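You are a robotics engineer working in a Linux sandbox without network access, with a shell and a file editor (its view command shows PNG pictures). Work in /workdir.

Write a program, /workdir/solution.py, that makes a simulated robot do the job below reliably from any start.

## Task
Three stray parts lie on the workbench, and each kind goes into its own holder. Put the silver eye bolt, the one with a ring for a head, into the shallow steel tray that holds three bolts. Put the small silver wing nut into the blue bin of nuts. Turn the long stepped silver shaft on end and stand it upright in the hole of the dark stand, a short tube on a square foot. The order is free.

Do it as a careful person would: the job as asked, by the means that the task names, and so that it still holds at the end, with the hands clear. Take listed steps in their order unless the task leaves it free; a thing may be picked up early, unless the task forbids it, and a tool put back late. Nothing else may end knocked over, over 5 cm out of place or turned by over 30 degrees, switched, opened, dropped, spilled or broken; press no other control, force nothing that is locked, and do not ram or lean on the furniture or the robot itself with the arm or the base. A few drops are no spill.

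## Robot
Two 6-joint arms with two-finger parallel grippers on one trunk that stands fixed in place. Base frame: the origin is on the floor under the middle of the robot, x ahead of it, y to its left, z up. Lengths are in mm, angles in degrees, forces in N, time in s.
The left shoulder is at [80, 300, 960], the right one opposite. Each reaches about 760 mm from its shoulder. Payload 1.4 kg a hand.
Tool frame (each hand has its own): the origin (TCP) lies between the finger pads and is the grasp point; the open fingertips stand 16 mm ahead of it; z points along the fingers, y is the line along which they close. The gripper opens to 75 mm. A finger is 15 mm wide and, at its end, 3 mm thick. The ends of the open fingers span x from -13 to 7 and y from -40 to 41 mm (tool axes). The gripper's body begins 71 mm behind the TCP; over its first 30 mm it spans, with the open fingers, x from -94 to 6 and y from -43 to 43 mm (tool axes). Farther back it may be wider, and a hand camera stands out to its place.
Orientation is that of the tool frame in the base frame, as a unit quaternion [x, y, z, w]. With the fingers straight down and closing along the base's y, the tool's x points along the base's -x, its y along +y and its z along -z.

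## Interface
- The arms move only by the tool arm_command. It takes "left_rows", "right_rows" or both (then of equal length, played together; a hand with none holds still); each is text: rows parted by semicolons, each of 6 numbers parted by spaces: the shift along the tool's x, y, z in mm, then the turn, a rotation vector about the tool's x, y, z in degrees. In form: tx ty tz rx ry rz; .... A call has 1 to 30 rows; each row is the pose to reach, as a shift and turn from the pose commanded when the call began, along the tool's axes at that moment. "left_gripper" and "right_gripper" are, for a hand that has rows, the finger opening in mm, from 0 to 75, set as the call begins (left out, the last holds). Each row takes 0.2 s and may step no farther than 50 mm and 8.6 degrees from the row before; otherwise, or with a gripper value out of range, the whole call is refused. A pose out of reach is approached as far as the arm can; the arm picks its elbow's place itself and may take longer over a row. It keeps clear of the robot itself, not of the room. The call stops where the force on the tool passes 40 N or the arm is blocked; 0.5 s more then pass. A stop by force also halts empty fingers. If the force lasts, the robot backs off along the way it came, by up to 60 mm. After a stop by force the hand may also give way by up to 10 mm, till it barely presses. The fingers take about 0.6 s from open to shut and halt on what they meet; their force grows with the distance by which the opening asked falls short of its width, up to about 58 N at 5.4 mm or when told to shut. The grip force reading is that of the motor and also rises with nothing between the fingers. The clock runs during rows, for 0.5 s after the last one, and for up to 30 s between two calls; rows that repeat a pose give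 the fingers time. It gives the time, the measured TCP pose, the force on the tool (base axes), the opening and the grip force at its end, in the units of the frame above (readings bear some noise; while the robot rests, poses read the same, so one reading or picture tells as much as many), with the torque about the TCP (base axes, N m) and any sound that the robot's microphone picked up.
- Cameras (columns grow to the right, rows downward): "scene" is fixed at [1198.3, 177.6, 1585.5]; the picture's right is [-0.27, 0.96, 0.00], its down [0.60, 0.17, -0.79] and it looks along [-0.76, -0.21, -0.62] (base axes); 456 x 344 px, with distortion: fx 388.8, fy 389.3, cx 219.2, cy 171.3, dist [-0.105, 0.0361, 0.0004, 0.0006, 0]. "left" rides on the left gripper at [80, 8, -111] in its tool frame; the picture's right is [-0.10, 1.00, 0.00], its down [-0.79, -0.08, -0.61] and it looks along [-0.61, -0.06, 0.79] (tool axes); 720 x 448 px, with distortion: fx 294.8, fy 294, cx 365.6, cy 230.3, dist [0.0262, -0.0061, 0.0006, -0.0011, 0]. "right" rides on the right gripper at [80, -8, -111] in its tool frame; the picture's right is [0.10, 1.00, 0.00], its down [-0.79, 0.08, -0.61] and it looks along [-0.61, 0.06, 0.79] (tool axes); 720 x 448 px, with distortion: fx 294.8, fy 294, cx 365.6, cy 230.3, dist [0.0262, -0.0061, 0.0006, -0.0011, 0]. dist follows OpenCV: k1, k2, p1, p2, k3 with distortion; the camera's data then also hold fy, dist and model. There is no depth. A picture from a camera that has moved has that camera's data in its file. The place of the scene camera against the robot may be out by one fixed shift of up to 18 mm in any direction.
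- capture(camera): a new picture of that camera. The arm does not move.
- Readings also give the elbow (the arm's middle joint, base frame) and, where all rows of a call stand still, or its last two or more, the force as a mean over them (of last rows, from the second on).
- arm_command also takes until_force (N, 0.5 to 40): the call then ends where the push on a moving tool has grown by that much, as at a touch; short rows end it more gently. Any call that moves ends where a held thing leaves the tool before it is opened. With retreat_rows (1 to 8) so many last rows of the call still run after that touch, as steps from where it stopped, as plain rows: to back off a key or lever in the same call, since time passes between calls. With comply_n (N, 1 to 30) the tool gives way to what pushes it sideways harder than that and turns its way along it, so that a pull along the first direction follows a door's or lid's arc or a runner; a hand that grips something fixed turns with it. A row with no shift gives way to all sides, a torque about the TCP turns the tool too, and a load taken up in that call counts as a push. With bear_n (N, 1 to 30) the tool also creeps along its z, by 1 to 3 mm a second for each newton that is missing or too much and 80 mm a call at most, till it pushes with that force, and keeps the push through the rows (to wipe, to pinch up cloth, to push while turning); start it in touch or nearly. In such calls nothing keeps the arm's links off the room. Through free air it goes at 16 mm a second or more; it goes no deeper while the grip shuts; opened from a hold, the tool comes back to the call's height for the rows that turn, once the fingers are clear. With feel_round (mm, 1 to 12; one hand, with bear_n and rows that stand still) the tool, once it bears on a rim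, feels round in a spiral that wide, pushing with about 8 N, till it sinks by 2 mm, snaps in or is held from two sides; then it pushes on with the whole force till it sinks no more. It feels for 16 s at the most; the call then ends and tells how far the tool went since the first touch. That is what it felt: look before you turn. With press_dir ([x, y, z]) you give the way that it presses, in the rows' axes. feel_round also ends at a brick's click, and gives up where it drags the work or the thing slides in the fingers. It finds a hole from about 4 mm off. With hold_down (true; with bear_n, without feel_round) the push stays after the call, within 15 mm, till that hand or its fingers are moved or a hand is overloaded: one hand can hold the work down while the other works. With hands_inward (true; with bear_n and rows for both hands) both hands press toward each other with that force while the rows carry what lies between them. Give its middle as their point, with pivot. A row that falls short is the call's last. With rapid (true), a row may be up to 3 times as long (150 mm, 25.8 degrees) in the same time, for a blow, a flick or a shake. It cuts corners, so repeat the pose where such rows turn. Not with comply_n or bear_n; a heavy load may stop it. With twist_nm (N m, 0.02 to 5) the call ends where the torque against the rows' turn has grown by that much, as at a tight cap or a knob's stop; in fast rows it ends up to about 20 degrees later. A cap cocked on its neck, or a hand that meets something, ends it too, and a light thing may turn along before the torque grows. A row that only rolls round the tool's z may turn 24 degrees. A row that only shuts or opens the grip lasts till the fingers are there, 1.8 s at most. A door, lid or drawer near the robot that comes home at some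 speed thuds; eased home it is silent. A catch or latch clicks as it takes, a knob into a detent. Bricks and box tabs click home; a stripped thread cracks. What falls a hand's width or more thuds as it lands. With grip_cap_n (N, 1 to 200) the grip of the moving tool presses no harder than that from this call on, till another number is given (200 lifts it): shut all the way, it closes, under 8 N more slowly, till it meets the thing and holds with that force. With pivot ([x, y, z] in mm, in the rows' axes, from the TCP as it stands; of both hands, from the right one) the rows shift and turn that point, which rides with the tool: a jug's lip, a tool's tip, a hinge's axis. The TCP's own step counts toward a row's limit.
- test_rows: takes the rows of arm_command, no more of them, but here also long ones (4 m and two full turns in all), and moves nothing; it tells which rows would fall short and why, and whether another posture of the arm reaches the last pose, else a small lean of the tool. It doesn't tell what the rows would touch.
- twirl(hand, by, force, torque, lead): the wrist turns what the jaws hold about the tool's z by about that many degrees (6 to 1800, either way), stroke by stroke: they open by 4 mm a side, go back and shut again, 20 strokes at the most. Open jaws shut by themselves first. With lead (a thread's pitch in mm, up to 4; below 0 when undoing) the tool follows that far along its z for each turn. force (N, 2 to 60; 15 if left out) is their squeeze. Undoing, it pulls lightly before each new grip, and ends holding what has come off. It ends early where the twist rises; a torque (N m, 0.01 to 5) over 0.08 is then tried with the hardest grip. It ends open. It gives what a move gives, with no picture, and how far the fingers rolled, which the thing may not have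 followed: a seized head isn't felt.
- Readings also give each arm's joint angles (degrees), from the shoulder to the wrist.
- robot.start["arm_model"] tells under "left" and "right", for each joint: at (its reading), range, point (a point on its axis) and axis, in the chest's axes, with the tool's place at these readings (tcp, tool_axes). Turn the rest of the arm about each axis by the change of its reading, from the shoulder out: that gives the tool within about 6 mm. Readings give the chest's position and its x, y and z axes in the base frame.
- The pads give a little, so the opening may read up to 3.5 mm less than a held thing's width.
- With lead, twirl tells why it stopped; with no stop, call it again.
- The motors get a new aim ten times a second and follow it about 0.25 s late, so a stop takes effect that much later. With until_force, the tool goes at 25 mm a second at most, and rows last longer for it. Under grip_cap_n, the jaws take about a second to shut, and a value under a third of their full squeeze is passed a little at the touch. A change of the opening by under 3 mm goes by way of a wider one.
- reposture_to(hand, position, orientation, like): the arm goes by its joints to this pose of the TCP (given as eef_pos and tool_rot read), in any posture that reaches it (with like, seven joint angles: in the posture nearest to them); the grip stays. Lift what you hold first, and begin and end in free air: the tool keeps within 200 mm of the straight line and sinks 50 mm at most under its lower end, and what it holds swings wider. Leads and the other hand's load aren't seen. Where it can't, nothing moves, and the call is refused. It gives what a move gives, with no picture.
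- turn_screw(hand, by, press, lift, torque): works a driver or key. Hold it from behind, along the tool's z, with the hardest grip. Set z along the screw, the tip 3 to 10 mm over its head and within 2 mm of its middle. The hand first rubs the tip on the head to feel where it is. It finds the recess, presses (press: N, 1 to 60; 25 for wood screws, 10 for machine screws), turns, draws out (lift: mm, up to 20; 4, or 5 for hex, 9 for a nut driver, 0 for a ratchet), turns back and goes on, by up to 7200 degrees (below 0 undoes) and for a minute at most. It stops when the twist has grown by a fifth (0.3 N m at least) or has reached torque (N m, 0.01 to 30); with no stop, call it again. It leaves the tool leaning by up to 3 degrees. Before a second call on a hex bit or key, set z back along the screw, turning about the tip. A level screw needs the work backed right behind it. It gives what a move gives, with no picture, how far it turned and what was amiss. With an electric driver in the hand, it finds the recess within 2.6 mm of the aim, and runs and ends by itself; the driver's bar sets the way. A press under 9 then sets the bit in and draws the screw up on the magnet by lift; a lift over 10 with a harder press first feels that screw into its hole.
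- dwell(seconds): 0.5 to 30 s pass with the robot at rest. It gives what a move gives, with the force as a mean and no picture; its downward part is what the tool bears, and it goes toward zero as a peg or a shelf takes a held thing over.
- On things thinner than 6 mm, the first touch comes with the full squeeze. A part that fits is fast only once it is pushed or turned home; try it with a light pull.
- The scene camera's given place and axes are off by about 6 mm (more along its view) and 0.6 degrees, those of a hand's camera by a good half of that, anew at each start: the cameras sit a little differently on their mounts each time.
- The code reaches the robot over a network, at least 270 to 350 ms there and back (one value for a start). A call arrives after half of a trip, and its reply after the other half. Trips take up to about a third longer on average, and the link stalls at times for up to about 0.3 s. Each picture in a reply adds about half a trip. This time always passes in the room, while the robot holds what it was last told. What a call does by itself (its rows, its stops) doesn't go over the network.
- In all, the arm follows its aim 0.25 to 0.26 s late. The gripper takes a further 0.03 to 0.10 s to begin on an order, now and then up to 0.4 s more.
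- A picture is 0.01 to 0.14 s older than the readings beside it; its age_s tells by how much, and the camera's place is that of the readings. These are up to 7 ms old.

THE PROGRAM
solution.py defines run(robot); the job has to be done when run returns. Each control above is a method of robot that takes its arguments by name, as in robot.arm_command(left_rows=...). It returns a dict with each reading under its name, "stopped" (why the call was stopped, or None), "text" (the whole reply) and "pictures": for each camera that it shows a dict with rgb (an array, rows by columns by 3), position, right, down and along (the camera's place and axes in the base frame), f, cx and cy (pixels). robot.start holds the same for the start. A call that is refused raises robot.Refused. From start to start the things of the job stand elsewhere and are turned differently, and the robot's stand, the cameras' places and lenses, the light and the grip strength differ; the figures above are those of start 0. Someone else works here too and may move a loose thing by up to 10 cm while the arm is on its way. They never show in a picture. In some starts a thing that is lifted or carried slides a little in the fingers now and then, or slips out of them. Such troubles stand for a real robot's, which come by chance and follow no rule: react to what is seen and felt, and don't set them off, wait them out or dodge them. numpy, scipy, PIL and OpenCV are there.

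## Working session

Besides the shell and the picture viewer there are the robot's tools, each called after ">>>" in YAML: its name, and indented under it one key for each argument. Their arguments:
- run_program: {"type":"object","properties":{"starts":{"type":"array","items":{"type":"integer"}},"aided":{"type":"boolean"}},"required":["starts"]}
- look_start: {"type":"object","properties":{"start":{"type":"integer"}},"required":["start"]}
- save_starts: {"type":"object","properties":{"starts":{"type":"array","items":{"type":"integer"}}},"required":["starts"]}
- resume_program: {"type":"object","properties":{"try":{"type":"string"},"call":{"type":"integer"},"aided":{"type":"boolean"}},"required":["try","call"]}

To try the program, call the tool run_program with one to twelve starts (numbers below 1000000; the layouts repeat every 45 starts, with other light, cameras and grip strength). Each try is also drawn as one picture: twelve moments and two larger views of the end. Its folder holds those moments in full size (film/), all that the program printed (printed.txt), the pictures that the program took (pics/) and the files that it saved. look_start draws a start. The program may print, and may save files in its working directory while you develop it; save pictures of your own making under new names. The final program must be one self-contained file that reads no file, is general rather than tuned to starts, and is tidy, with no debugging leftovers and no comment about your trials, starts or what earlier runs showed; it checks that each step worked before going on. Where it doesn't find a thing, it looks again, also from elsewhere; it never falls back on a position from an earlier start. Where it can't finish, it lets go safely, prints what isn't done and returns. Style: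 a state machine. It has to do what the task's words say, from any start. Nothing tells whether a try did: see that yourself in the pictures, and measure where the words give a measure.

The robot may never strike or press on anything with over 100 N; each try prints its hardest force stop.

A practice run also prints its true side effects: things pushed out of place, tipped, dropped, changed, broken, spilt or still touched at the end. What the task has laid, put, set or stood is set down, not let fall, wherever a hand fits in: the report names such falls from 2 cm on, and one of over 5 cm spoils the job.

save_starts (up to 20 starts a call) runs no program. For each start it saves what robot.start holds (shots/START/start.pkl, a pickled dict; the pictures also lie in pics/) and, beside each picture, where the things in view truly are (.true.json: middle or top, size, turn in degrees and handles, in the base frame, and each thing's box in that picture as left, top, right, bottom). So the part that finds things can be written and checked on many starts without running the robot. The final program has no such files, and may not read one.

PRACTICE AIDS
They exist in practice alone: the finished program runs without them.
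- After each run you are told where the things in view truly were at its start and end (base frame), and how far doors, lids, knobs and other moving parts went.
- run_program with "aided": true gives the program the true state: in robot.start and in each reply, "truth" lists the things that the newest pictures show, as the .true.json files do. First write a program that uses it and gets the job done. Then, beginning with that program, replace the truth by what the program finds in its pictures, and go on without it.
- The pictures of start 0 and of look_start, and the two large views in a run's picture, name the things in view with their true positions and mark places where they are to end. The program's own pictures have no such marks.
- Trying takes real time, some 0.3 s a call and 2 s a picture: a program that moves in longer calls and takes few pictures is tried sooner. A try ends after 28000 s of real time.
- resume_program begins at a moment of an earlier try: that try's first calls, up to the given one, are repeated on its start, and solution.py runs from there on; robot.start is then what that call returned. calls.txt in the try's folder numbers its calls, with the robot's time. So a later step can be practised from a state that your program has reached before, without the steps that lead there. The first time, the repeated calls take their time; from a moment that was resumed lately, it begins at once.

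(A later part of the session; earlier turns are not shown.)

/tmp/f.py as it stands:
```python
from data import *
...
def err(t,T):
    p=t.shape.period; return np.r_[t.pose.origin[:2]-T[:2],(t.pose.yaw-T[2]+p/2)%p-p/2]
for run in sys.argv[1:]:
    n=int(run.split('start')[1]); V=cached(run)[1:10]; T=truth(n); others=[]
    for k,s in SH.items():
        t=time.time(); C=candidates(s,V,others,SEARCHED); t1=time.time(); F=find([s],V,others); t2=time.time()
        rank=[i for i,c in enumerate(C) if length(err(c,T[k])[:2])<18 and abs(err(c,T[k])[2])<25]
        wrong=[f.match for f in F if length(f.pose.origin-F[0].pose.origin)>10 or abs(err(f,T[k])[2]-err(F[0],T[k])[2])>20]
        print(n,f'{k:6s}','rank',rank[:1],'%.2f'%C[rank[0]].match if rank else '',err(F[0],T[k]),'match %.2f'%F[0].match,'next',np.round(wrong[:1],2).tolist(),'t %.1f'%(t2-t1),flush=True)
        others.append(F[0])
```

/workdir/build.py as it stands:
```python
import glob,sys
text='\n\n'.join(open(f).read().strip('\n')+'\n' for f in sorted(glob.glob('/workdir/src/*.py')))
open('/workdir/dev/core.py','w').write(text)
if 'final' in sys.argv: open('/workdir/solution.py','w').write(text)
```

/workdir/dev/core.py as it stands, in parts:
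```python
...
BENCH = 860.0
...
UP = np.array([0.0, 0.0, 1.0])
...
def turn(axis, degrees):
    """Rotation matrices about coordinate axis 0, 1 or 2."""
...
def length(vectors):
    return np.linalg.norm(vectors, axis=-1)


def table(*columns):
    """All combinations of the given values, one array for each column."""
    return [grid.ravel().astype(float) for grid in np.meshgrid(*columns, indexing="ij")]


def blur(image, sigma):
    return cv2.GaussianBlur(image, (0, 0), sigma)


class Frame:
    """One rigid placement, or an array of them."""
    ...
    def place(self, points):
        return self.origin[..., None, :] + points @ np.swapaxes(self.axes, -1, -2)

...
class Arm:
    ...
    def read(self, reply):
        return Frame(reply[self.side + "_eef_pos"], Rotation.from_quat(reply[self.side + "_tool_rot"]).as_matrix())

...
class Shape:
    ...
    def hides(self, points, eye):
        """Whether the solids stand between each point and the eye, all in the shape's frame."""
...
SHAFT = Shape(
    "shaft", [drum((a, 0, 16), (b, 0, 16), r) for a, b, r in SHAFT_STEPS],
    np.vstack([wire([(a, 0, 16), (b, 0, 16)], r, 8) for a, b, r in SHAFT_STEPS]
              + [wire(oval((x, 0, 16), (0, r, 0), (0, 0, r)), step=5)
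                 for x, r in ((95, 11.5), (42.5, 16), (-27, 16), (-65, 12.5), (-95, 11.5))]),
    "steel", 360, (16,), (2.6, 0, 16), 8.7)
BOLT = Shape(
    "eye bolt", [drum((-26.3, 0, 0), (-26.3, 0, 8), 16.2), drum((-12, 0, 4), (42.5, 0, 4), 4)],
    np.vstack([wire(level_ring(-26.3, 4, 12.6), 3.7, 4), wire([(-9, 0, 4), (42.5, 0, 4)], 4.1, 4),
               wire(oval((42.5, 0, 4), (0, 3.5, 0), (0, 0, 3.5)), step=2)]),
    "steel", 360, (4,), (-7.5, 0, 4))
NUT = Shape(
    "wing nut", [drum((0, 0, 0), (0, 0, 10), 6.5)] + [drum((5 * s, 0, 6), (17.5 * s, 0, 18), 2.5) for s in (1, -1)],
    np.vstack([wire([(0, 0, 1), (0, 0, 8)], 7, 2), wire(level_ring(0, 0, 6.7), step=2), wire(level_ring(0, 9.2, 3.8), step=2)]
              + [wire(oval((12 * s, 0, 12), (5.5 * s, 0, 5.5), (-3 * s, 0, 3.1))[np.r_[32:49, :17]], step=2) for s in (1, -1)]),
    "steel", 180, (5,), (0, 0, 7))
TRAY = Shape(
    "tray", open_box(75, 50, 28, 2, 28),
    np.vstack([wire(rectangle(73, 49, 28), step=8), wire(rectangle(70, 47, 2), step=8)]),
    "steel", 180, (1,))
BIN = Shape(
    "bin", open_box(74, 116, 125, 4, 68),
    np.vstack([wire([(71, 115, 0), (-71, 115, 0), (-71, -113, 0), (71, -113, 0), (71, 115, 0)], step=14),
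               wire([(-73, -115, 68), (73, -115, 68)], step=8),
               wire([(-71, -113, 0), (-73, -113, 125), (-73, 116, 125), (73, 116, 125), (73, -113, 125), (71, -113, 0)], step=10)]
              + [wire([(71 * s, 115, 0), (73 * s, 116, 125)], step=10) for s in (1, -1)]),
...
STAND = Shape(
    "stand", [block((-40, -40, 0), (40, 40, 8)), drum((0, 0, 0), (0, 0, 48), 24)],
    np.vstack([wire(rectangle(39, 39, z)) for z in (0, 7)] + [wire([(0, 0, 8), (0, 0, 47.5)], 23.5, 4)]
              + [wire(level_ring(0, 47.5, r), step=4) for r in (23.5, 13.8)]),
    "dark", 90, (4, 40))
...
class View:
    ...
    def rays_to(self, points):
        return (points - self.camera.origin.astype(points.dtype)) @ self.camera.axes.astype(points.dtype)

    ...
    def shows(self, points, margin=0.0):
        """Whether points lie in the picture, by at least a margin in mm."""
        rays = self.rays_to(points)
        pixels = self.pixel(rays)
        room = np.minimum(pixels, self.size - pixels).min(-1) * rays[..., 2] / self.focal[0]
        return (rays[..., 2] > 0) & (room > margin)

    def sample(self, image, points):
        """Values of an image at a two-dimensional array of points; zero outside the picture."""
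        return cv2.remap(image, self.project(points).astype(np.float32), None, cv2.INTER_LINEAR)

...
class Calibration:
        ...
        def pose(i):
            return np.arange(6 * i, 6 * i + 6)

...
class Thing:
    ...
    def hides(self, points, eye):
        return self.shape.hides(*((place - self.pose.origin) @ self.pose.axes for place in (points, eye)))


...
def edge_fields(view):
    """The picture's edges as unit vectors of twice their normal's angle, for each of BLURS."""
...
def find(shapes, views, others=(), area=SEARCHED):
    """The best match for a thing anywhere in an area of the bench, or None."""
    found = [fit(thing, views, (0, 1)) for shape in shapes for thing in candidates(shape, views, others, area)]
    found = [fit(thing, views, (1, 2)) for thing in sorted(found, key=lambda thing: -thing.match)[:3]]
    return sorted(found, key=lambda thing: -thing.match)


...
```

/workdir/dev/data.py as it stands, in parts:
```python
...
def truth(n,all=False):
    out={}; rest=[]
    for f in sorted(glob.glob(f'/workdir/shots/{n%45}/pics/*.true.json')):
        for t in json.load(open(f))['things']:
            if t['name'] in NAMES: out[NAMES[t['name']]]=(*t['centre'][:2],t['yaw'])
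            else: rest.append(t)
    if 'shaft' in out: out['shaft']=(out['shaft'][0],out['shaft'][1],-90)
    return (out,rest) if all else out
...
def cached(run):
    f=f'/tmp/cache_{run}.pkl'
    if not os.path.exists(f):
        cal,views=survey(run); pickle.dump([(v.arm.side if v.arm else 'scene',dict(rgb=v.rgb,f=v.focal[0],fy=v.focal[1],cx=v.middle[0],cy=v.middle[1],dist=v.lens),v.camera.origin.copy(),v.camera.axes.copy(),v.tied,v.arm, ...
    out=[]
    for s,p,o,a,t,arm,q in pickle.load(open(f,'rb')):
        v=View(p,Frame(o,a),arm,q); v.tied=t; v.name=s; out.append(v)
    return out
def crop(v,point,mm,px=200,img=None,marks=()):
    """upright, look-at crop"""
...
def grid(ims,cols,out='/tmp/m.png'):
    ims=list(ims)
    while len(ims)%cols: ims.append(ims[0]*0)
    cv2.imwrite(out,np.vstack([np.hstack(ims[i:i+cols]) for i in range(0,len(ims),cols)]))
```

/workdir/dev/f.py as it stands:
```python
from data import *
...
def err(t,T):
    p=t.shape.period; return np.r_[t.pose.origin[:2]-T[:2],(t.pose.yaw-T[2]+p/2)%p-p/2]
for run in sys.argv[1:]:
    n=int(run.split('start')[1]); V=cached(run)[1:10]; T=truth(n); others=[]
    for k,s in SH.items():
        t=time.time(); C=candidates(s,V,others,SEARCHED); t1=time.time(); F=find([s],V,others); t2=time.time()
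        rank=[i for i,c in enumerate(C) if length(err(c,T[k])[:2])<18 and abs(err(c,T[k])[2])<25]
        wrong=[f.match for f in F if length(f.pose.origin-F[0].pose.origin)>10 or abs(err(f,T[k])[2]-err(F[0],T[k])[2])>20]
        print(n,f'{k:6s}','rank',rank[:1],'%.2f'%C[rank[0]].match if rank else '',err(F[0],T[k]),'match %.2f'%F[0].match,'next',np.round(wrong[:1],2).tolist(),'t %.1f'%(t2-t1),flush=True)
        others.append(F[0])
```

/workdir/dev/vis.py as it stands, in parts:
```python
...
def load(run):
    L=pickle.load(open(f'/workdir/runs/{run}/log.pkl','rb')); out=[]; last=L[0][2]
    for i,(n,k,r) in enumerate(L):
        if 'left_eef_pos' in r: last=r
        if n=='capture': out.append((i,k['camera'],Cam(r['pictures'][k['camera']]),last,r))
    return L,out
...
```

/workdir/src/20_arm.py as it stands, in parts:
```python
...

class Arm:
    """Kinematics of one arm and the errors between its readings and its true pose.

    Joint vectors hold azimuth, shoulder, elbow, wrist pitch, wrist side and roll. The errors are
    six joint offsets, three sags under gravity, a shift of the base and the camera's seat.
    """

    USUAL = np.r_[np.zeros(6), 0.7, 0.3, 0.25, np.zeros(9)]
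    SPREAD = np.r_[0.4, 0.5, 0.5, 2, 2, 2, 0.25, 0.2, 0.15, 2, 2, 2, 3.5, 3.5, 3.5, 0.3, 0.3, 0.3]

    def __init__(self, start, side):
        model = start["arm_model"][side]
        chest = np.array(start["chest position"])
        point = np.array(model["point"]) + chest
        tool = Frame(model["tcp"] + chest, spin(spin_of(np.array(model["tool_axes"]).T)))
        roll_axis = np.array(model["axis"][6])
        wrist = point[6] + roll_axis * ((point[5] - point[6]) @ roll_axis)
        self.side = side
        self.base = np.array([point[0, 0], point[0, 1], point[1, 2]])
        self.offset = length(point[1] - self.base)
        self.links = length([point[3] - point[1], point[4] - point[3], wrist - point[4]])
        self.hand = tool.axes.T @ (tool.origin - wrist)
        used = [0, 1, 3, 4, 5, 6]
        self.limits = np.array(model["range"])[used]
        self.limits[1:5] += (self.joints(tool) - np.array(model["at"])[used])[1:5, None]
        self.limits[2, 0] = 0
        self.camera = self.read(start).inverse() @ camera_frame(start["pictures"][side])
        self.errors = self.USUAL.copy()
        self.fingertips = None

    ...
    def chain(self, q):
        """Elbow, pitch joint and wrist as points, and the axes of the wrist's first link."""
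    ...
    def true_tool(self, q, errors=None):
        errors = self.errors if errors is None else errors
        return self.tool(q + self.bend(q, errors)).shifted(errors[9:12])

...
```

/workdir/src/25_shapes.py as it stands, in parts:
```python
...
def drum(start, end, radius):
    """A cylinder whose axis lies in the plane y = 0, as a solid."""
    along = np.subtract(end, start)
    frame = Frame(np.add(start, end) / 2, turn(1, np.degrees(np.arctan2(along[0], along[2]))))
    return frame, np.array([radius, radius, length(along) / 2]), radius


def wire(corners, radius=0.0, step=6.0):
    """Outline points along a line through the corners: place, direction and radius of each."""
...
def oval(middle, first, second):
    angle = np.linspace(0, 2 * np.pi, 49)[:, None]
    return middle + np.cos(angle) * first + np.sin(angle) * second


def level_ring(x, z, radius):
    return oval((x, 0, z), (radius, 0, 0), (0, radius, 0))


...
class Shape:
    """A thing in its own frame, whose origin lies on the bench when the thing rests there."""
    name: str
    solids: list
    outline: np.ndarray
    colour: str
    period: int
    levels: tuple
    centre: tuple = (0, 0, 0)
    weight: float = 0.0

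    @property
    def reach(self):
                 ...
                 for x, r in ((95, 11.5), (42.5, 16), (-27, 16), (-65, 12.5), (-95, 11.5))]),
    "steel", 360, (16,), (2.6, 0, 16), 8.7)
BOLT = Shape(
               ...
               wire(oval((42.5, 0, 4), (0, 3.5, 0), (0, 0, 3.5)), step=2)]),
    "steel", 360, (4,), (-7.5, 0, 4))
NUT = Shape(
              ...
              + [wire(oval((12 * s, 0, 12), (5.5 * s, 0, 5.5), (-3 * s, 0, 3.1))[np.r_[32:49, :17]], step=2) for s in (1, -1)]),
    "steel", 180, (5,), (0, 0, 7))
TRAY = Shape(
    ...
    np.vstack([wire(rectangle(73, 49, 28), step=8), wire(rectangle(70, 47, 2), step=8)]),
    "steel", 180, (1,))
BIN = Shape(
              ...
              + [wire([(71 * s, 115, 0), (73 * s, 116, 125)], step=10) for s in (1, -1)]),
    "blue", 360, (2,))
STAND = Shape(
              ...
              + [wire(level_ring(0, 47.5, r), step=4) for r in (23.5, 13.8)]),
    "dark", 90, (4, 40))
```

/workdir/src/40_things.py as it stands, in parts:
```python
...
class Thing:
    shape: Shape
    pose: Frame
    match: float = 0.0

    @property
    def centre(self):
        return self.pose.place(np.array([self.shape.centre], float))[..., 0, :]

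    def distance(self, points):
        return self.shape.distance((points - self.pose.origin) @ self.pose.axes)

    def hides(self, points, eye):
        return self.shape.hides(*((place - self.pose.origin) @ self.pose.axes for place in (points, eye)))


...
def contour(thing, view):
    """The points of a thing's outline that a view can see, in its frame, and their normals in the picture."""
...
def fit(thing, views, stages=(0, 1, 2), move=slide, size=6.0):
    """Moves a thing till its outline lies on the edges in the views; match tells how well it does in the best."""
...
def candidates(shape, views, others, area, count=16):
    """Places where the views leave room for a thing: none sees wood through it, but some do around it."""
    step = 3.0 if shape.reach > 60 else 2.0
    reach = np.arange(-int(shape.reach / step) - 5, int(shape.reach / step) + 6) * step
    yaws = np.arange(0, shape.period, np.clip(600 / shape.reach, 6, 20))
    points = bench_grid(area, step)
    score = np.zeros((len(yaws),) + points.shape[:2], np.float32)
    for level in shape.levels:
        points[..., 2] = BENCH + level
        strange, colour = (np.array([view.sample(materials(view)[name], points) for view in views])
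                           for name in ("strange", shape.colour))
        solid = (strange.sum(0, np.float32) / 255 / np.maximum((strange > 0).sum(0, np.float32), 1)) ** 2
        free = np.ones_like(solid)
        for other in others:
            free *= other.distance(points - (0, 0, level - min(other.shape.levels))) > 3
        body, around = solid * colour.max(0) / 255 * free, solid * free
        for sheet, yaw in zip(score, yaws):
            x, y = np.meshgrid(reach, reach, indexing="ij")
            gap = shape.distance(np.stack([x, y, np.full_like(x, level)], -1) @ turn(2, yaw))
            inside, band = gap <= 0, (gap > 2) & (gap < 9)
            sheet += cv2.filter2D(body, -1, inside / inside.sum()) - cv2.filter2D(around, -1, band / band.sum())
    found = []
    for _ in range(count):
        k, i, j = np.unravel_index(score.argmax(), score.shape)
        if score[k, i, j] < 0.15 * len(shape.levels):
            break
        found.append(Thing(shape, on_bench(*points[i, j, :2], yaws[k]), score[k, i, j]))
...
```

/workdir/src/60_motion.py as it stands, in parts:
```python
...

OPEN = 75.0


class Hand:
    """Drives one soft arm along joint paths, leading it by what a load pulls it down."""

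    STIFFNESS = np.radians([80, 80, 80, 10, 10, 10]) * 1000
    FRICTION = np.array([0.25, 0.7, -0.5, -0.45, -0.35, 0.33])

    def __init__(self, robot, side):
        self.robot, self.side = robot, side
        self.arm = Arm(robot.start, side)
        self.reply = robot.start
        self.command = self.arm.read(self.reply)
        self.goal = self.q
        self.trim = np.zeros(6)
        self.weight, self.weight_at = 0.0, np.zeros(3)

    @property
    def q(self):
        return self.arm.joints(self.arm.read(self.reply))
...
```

View /tmp/m.png

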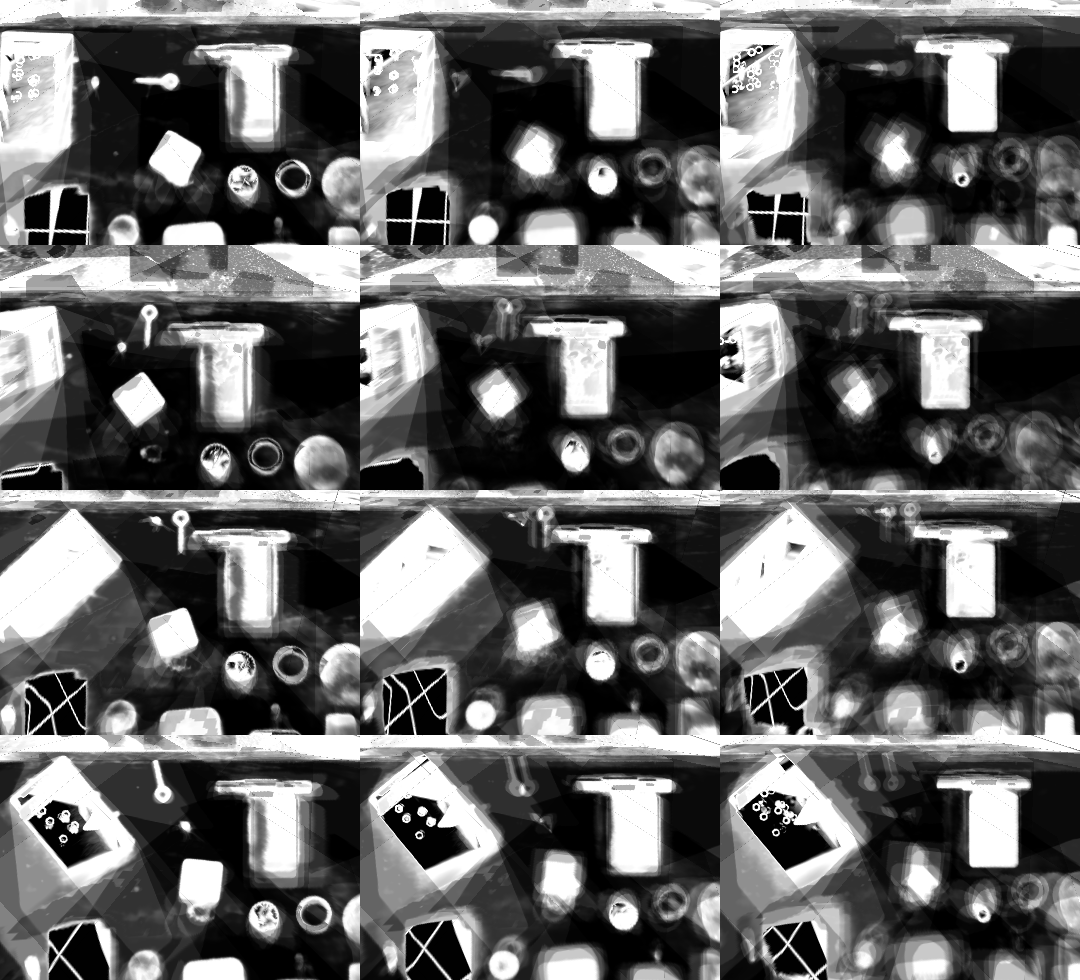

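```bash
cd /workdir && python - <<'E'
s=open('src/25_shapes.py').read()
s=s.replace('"steel", 360, (16,)','"steel", 360, ((16, 16),)').replace('"steel", 360, (4,)','"steel", 360, ((4, 4),)').replace('"steel", 180, (5,)','"steel", 180, ((5, 5),)').replace('"steel", 180, (1,)','"steel", 180, ((28, 1),)').replace('"blue", 360, (2,)','"blue", 360, ((2, 2),)').replace('"dark", 90, (4, 40)','"dark", 90, ((4, 4), (40, 40))')
s=s.replace('''when the thing rests there."""''','''when the thing rests there.

    Each of the levels pairs a height above the bench with the cross-section that shows there.
    """''')
open('src/25_shapes.py','w').write(s)
s=open('src/40_things.py').read()
s=s.replace('for level in shape.levels:','for level, section in shape.levels:').replace('np.full_like(x, level)','np.full_like(x, section)').replace('level - min(other.shape.levels))','level - other.shape.levels[0][1])')
open('src/40_things.py','w').write(s)
E
python build.py; (dev/py /tmp/f.py 008_start{0..3} > /tmp/o1 & dev/py /tmp/f.py 008_start{4..7} > /tmp/o2; wait; sort -k2,2 -k1,1 /tmp/o1 /tmp/o2 | grep -E 'tray|shaft')
```

```text
0 shaft  rank [1] 0.57 [ 6.7 -5.7 -0.7] match 0.30 next [0.19] t 2.0
1 shaft  rank [0] 0.56 [1.  3.4 0.4] match 0.32 next [0.19] t 1.8
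2 shaft  rank [1] 0.64 [ 0.2 -3.1 -0. ] match 0.31 next [0.2] t 1.7
3 shaft  rank []  [17.  -0.1  0.1] match 0.28 next [0.23] t 1.9
4 shaft  rank [0] 0.58 [ 5.9 -2.3  0.2] match 0.30 next [0.17] t 2.0
5 shaft  rank [1] 0.63 [-8.4  0.7 -0. ] match 0.32 next [0.2] t 1.8
6 shaft  rank [0] 0.62 [ 1.6 -3.4  0. ] match 0.32 next [0.2] t 1.9
7 shaft  rank [0] 0.61 [-4.5  4.1  0.3] match 0.31 next [0.19] t 1.9
0 tray   rank [0] 0.69 [ 5.1 -6.3 -0.8] match 0.44 next [0.31] t 1.4
1 tray   rank [0] 0.67 [0.2 4.3 0.4] match 0.44 next [0.29] t 1.3
2 tray   rank [0] 0.65 [ 0.1 -3.1  0.1] match 0.44 next [] t 1.3
3 tray   rank [0] 0.62 [14.1 -0.2  0.4] match 0.42 next [] t 1.5
4 tray   rank [0] 0.69 [ 4.  -1.9  0.3] match 0.42 next [0.3] t 1.4
5 tray   rank [0] 0.68 [-8.7  0.7 -0.1] match 0.44 next [0.28] t 1.2
6 tray   rank [0] 0.68 [-0.3 -3.2  0.1] match 0.44 next [0.33] t 1.4
7 tray   rank [0] 0.66 [-4.4  4.2  0.2] match 0.43 next [0.33] t 1.3
```

```bash
cd /workdir && cat > /tmp/a.py <<'E'
from data import *
import pickle
ims=[]; store={}
for n in range(8):
    V=cached(f'008_start{n}')[1:10]; others=[]
    for s in (BIN,STAND,TRAY,SHAFT,BOLT,NUT): others.append(find([s],V,others)[0])
    store[n]=[(t.pose.origin.copy(),t.pose.axes.copy()) for t in others]
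pickle.dump(store,open('/tmp/found.pkl','wb'))
E
dev/py /tmp/a.py; cat >> dev/data.py <<'E'
SH=dict(bin=BIN,stand=STAND,tray=TRAY,shaft=SHAFT,bolt=BOLT,nut=NUT)
def found(n): return {k:Thing(s,Frame(*p)) for (k,s),p in zip(SH.items(),pickle.load(open('/tmp/found.pkl','rb'))[n])}
E
cat > /tmp/a.py <<'E'
from data import *
ims=[]
for n in range(8):
    V=cached(f'008_start{n}')[1:10]; T=found(n); t=T['tray']
    x,y=np.meshgrid(np.arange(-80,80,.8),np.arange(-55,55,.8),indexing='ij'); 
    row=[]
    for v in V[2:4]+V[0:1]:
        P=Frame(t.pose.origin).place(np.stack([x,y,x*0+10],-1).reshape(-1,3)).reshape(*x.shape,3)
        row.append(v.sample(v.rgb,P)[...,::-1])
    E=[];W=[]
    for v in V:
        if not v.arm: continue
        w=v.shows(P)&~t.hides(P,v.camera.origin)
        d=length(v.rays_to(P)); w=w*((v.camera.origin[2]-BENCH)/d**2*200)**2
        e=length(edge_fields(v)[2].astype(np.float32)); E.append(v.sample(e,P)*w); W.append(w)
    b=blur((sum(E)/(sum(W)+1e-6)).astype(np.float32),2.5)
    row.append(cv2.cvtColor(np.clip(b*4,0,255).astype(np.uint8),cv2.COLOR_GRAY2BGR)); ims+=row
grid(ims,8)
E
dev/py /tmp/a.py
```

```text
(no output)
```

View /tmp/m.png

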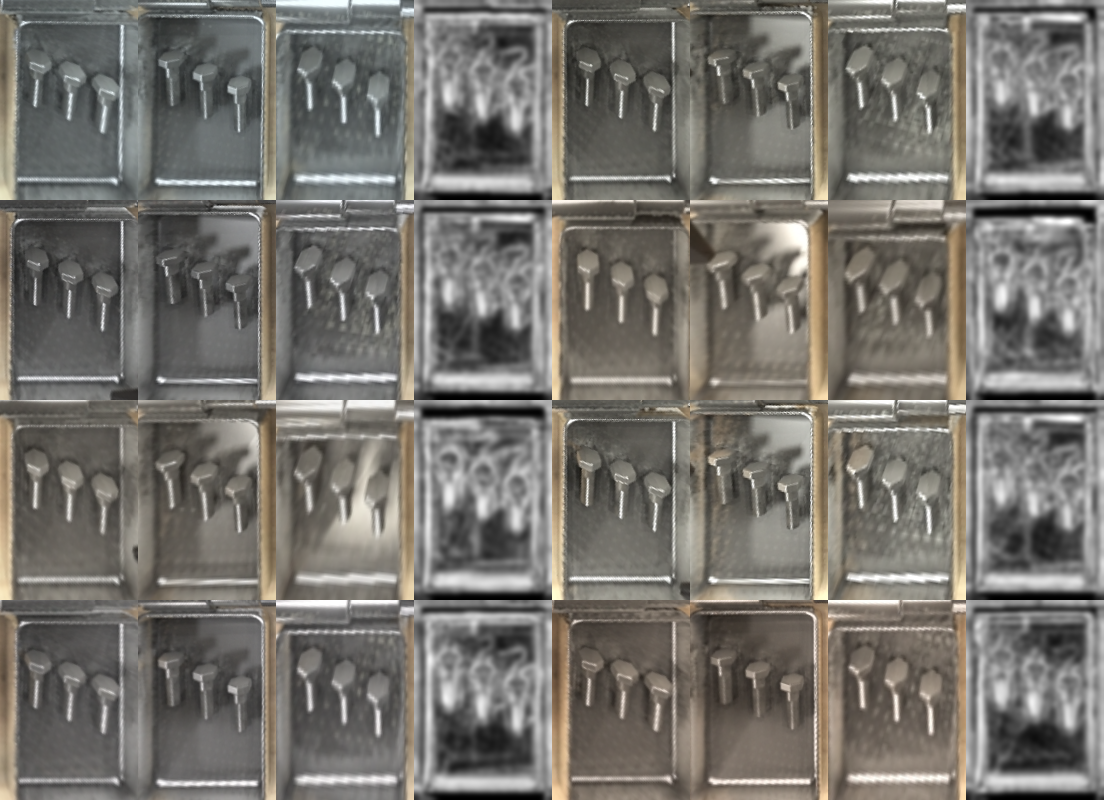

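```bash
cd /workdir && python - <<'E'
s=open('src/25_shapes.py').read()
s+='''FLANGE_BOLT = Shape(
    "bolt", [drum((-19.5, 0, 10), (-13, 0, 9), 9.5), drum((-13, 0, 9), (20, 0, 5), 5)],
    np.vstack([wire([(-19.5, 0, 10), (-13, 0, 9)], 8.7, 2), wire([(-11, 0, 9), (20, 0, 5)], 4.7, 3)]
              + [wire(oval((x, 0, z), (0, r, 0), (r / 7, 0, r)), step=3)
                 for x, z, r in ((-19.5, 10, 8.5), (-13, 9, 8.7), (20, 5, 4.5))]),
    "steel", 360, ((7, 7),), (0, 0, 8))
HEX_NUT = Shape(
    "nut", [drum((0, 0, 0), (0, 0, 8), 9.5)],
    np.vstack([wire(level_ring(0, z, r), step=3) for z, r in ((0, 9), (8, 8.7), (8, 4.7))]),
    "steel", 1, ((4, 4),), (0, 0, 4))
CONTENTS = {TRAY: (FLANGE_BOLT, 3), BIN: (HEX_NUT, 12)}
'''
s=s.replace('''    def distance(self, points):
        """Signed''','''    @property
    def floor(self):
        """Half length, half width and height of a box's floor."""
        return self.solids[0][1] * (1, 1, 2)

    def distance(self, points):
        """Signed''')
open('src/25_shapes.py','w').write(s)
s=open('src/40_things.py').read()
s+='''

def contents(box, views):
    """What lies in the tray or bin, found by trying its outline all over the floor."""
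    shape, most = CONTENTS[box.shape]
    x, y = table(*[np.arange(12 - half, half - 10, 3) for half in box.shape.floor[:2]])
    poses = box.pose @ Frame(np.stack([x, y, x * 0 + box.shape.floor[2]], -1), turn(2, np.arange(0, shape.period, 20))[:, None])
    middles = Thing(shape, poses[0]).centre
    score, seen = np.zeros(poses.origin.shape[:2]), []
    for view in views:
        seen.append(view.shows(middles, 10) & ~box.hides(middles, view.camera.origin) & (view.arm is not None))
        if seen[-1].any():
            field = edge_fields(view)[1].astype(np.float32) / 127
            for sheet, row in zip(score, poses):
                points, normals = contour(Thing(shape, row[np.flatnonzero(seen[-1])[0]]), view)
                sheet += (view.sample(field, row.place(points)) * normals).sum((1, 2)) / length(normals).sum() * seen[-1]
    score /= np.sum(seen, 0) + 0.5
    found = []
    while len(found) < most and score.max() > 0.1:
        best = np.unravel_index(score.argmax(), score.shape)
        found.append(fit(Thing(shape, poses[best]), [view for view, shown in zip(views, seen) if shown[best[1]]], (1, 2)))
        found[-1].match=score.max()
        score[:, found[-1].distance(middles) < 9] = 0
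    return found
'''
open('src/40_things.py','w').write(s)
E
python build.py; cat > /tmp/a.py <<'E'
from data import *
ims=[]
for n in range(8):
    V=cached(f'008_start{n}')[1:10]; T=found(n); tr,rest=truth(n,True)
    for k in('tray','bin'):
        t0=time.time(); C=contents(T[k],V); 
        if k=='tray': print(n,[np.r_[c.centre[:2]-T[k].pose.origin[:2],c.pose.yaw,100*c.match].round().astype(int).tolist() for c in C],round(time.time()-t0,1))
        else:
            print('   ',[round(100*c.match) for c in C],round(time.time()-t0,1))
            for v in V[6:8]: ims.append(crop(v,T[k].centre,260,260,marks=[(c.pose.place(c.shape.outline[::3,:3]),(0,0,255)) for c in C]))
grid(ims,6)
E
dev/py /tmp/a.py
```

```text
0 [[-16, -27, -1, 18], [-6, -1, -4, 16], [4, 26, -5, 15]] 2.2
    [28, 25, 25, 25, 23, 21, 21, 18, 18] 0.4
1 [[-18, -27, 1, 16], [-7, 0, 3, 14], [57, -28, 93, 12]] 2.1
    [30, 29, 29, 28, 28, 27, 26, 26, 24, 19] 0.4
2 [[-17, -27, 0, 17], [-7, 1, 2, 15], [2, 26, -4, 13]] 1.9
    [24, 22, 21, 21, 21, 20, 18, 18, 17, 14] 0.2
3 [[-14, -27, 0, 19], [-5, 0, 0, 15], [6, 30, 10, 13]] 2.2
    [27, 26, 25, 25, 24, 17, 15, 14, 13, 12, 11, 11] 0.4
4 [[-15, -27, -1, 20], [-6, 0, 0, 16], [5, 26, -3, 12]] 2.3
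    [27, 24, 24, 23, 23, 22, 20, 18, 12, 12] 0.4
5 [[-18, -27, 0, 18], [-8, 0, 1, 14], [2, 26, -4, 12]] 2.1
    [24, 24, 23, 22, 21, 21, 21, 19, 19, 16] 0.2
6 [[-16, -27, -1, 21], [-6, 0, -2, 16], [4, 26, -4, 14]] 2.1
    [29, 28, 28, 27, 27, 26, 23, 16, 14, 10] 0.3
7 [[-18, -27, -2, 19], [-7, 0, -1, 16], [2, 27, -3, 15]] 1.9
    [28, 26, 26, 26, 25, 23, 22, 19, 18, 16, 12] 0.3
```

View /tmp/m.png

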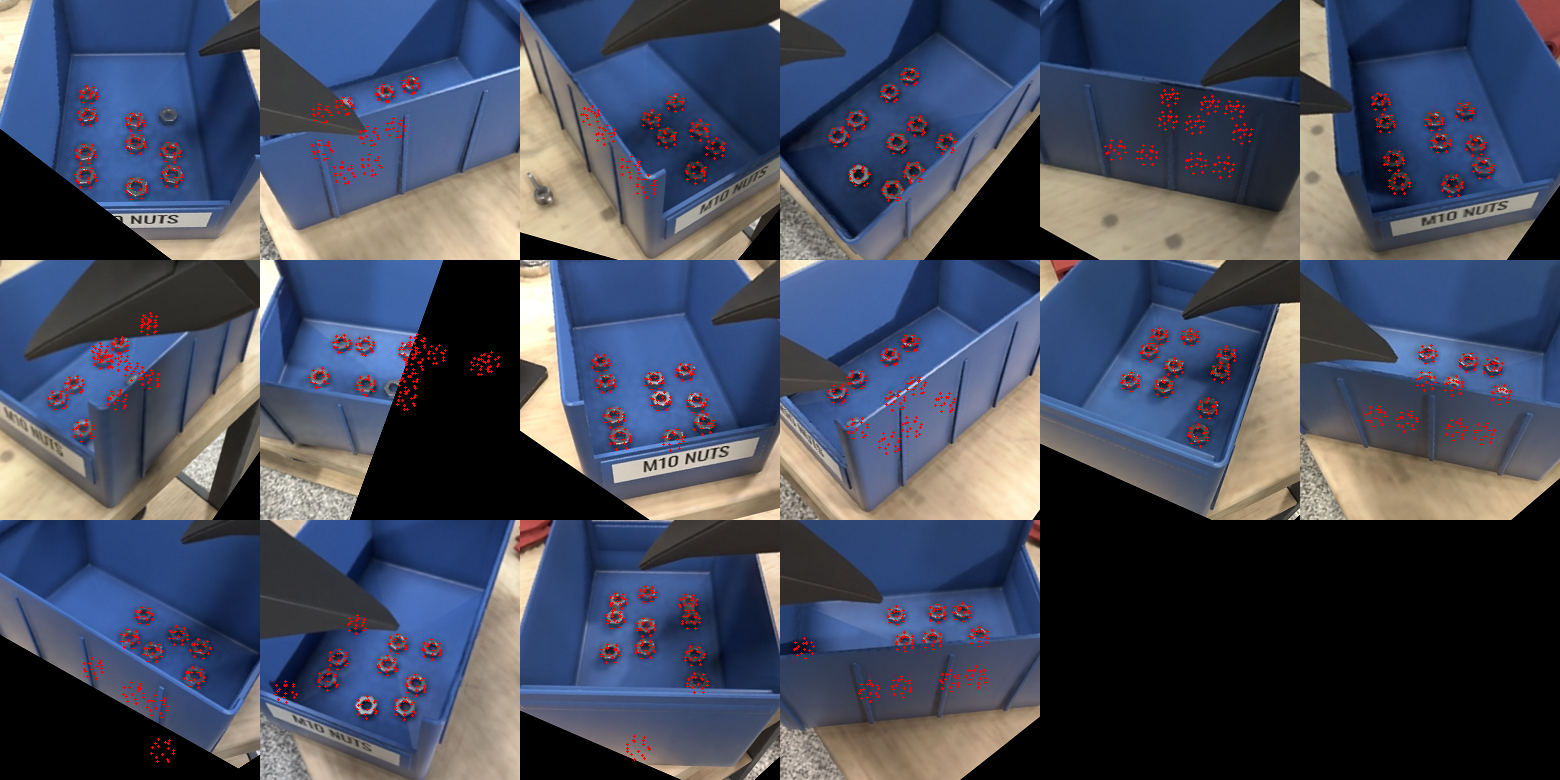

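```bash
cd /workdir && cat > /tmp/a.py <<'E'
from data import *
ims=[]
for n in (0,4):
    V=cached(f'008_start{n}')[1:10]; T=found(n); C=contents(T['tray'],V)
    for v in V[1:4]: ims.append(crop(v,C[1].centre,90,400,marks=[(c.pose.place(contour(c,v)[0]),(0,0,255)) for c in C[:1]]))
grid(ims,3)
E
dev/py /tmp/a.py
```

```text
(no output)
```

View /tmp/m.png

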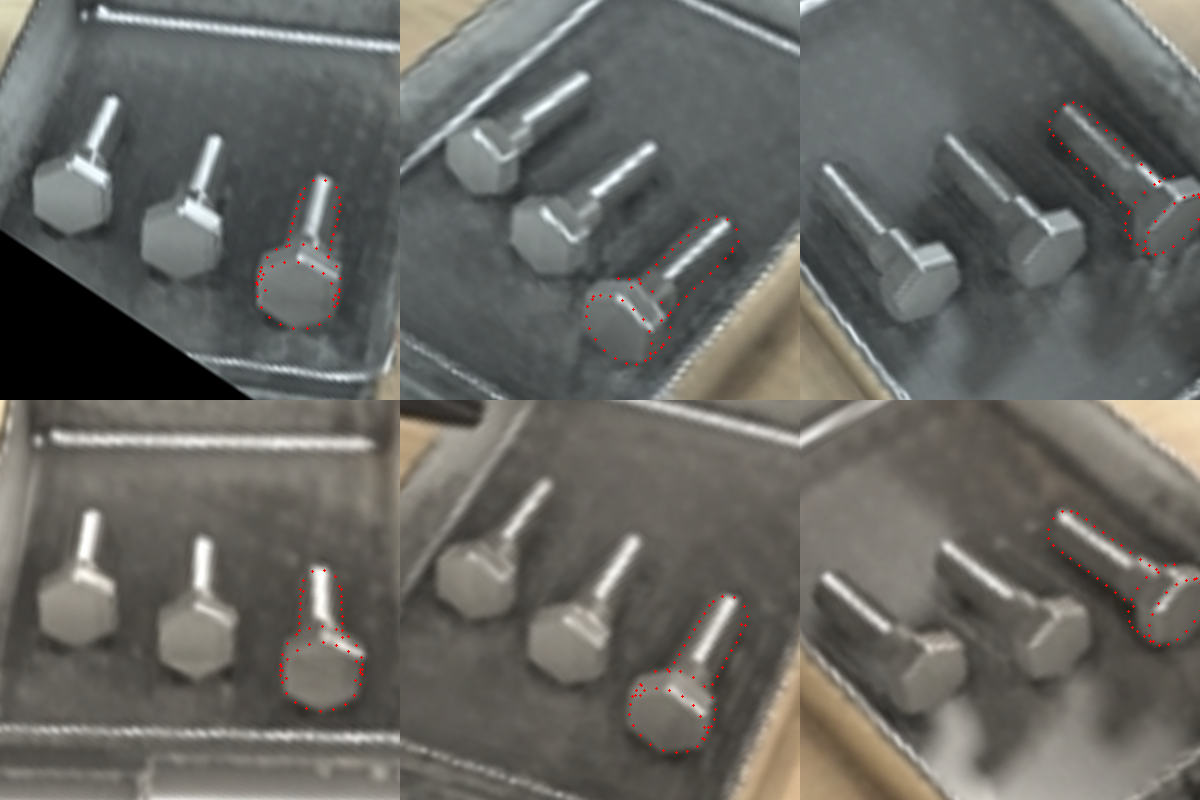

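```bash
cd /workdir && python - <<'E'
s=open('src/20_arm.py').read()
s=s.replace('''class Arm:
''','''OPEN = 75.0
FINGER_DEPTHS = (1.5, 7, 14, 23, 34, 46, 60, 72)


def hand_balls():
    """The hand as balls in the tool's frame: x, y, z, radius, and the share of the opening in y."""
    balls = []
    for depth in FINGER_DEPTHS:
        radius = 1.5 + depth / 8
        back = np.interp(depth, (0, 66, 76), (-8, -62, -94)) + radius
        for x in np.linspace(5.5 - radius, back, 2 + int((-radius - back) / max(9, 2 * radius))):
            balls += [(x, side * radius, 16 - depth, radius, side / 2) for side in (1, -1)]
    balls += [(x, y, -86, 16, 0) for x in (-83, -57, -31, -5) for y in (-31, 0, 31)]
    balls += [(-44, 0, z, 31, 0) for z in (-118, -145, -175)]
    balls += [(x, 0, -121, 7, 0) for x in range(0, 75, 12)]
    return np.array(balls)


class Arm:
''')
s=s.replace('''    def __init__(self, start, side):''','''    HAND = hand_balls()

    def __init__(self, start, side):''').replace('''3.5, 3.5, 3.5, 0.3, 0.3, 0.3]

    HAND''','''3.5, 3.5, 3.5, 0.3, 0.3, 0.3]
    HAND''')
s+='''
    def balls(self, tool, opening):
        """The hand, its camera and the arm at these true poses, as middles and radii of balls."""
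        q = self.joints(tool)
        joints, axes = self.chain(q)
        hand = self.HAND[:, :3] + np.outer(self.HAND[:, 4], (0, opening, 0))
        camera = self.camera.origin + (7, 0, -9)
        motors = Frame(joints[..., 2, :], axes).place(np.array([(-68.0, 0, -4), (-45, 0, -50), (0, 0, -74)]))
        share = np.linspace(0, 1, 7)[:, None]
        shoulder = np.broadcast_to(self.base, joints[..., :1, :].shape)
        links = [joints[..., :1, :] * (1 - share) + end * share for end in (joints[..., 1:2, :], shoulder)]
        middles = np.concatenate([tool.place(np.vstack([hand, camera])), motors, *links], -2)
        return middles, np.r_[self.HAND[:, 3], 17, 38, 30, 40, np.full(14, 38)]
'''
open('src/20_arm.py','w').write(s)
s=open('src/60_motion.py').read().replace('OPEN = 75.0\n\n\n','')
open('src/60_motion.py','w').write(s)
E
python build.py; cat > /tmp/a.py <<'E'
from data import *
ims=[]
for n in (0,1,3,5):
    V=cached(f'008_start{n}'); L=pickle.load(open(f'runs/008_start{n}/log.pkl','rb')); v=V[0]; a=V[1].arm if n%2==0 else V[5].arm
    tool=a.true_tool(a.joints(a.read(L[0][2]))); C,R=a.balls(tool,75); p=tool.origin+(0,0,130)
    im=crop(v,p,480,360); im2=im.copy()
    z=p-v.camera.origin; d=length(z); z=z/d; x=np.cross(z,UP); x/=length(x); y=np.cross(z,x); r=C-v.camera.origin; u=np.c_[r@x,r@y]/(r@z)[:,None]*d*360/480+180
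    for c,rad in zip(u,R): cv2.circle(im2,tuple(c.astype(int)),int(rad*360/480),(0,255,0),1)
    ims+=[(255*(im/255)**.6).astype(np.uint8),im2]
print(len(R)); grid(ims,4)
E
dev/py /tmp/a.py
```

```text
94
```

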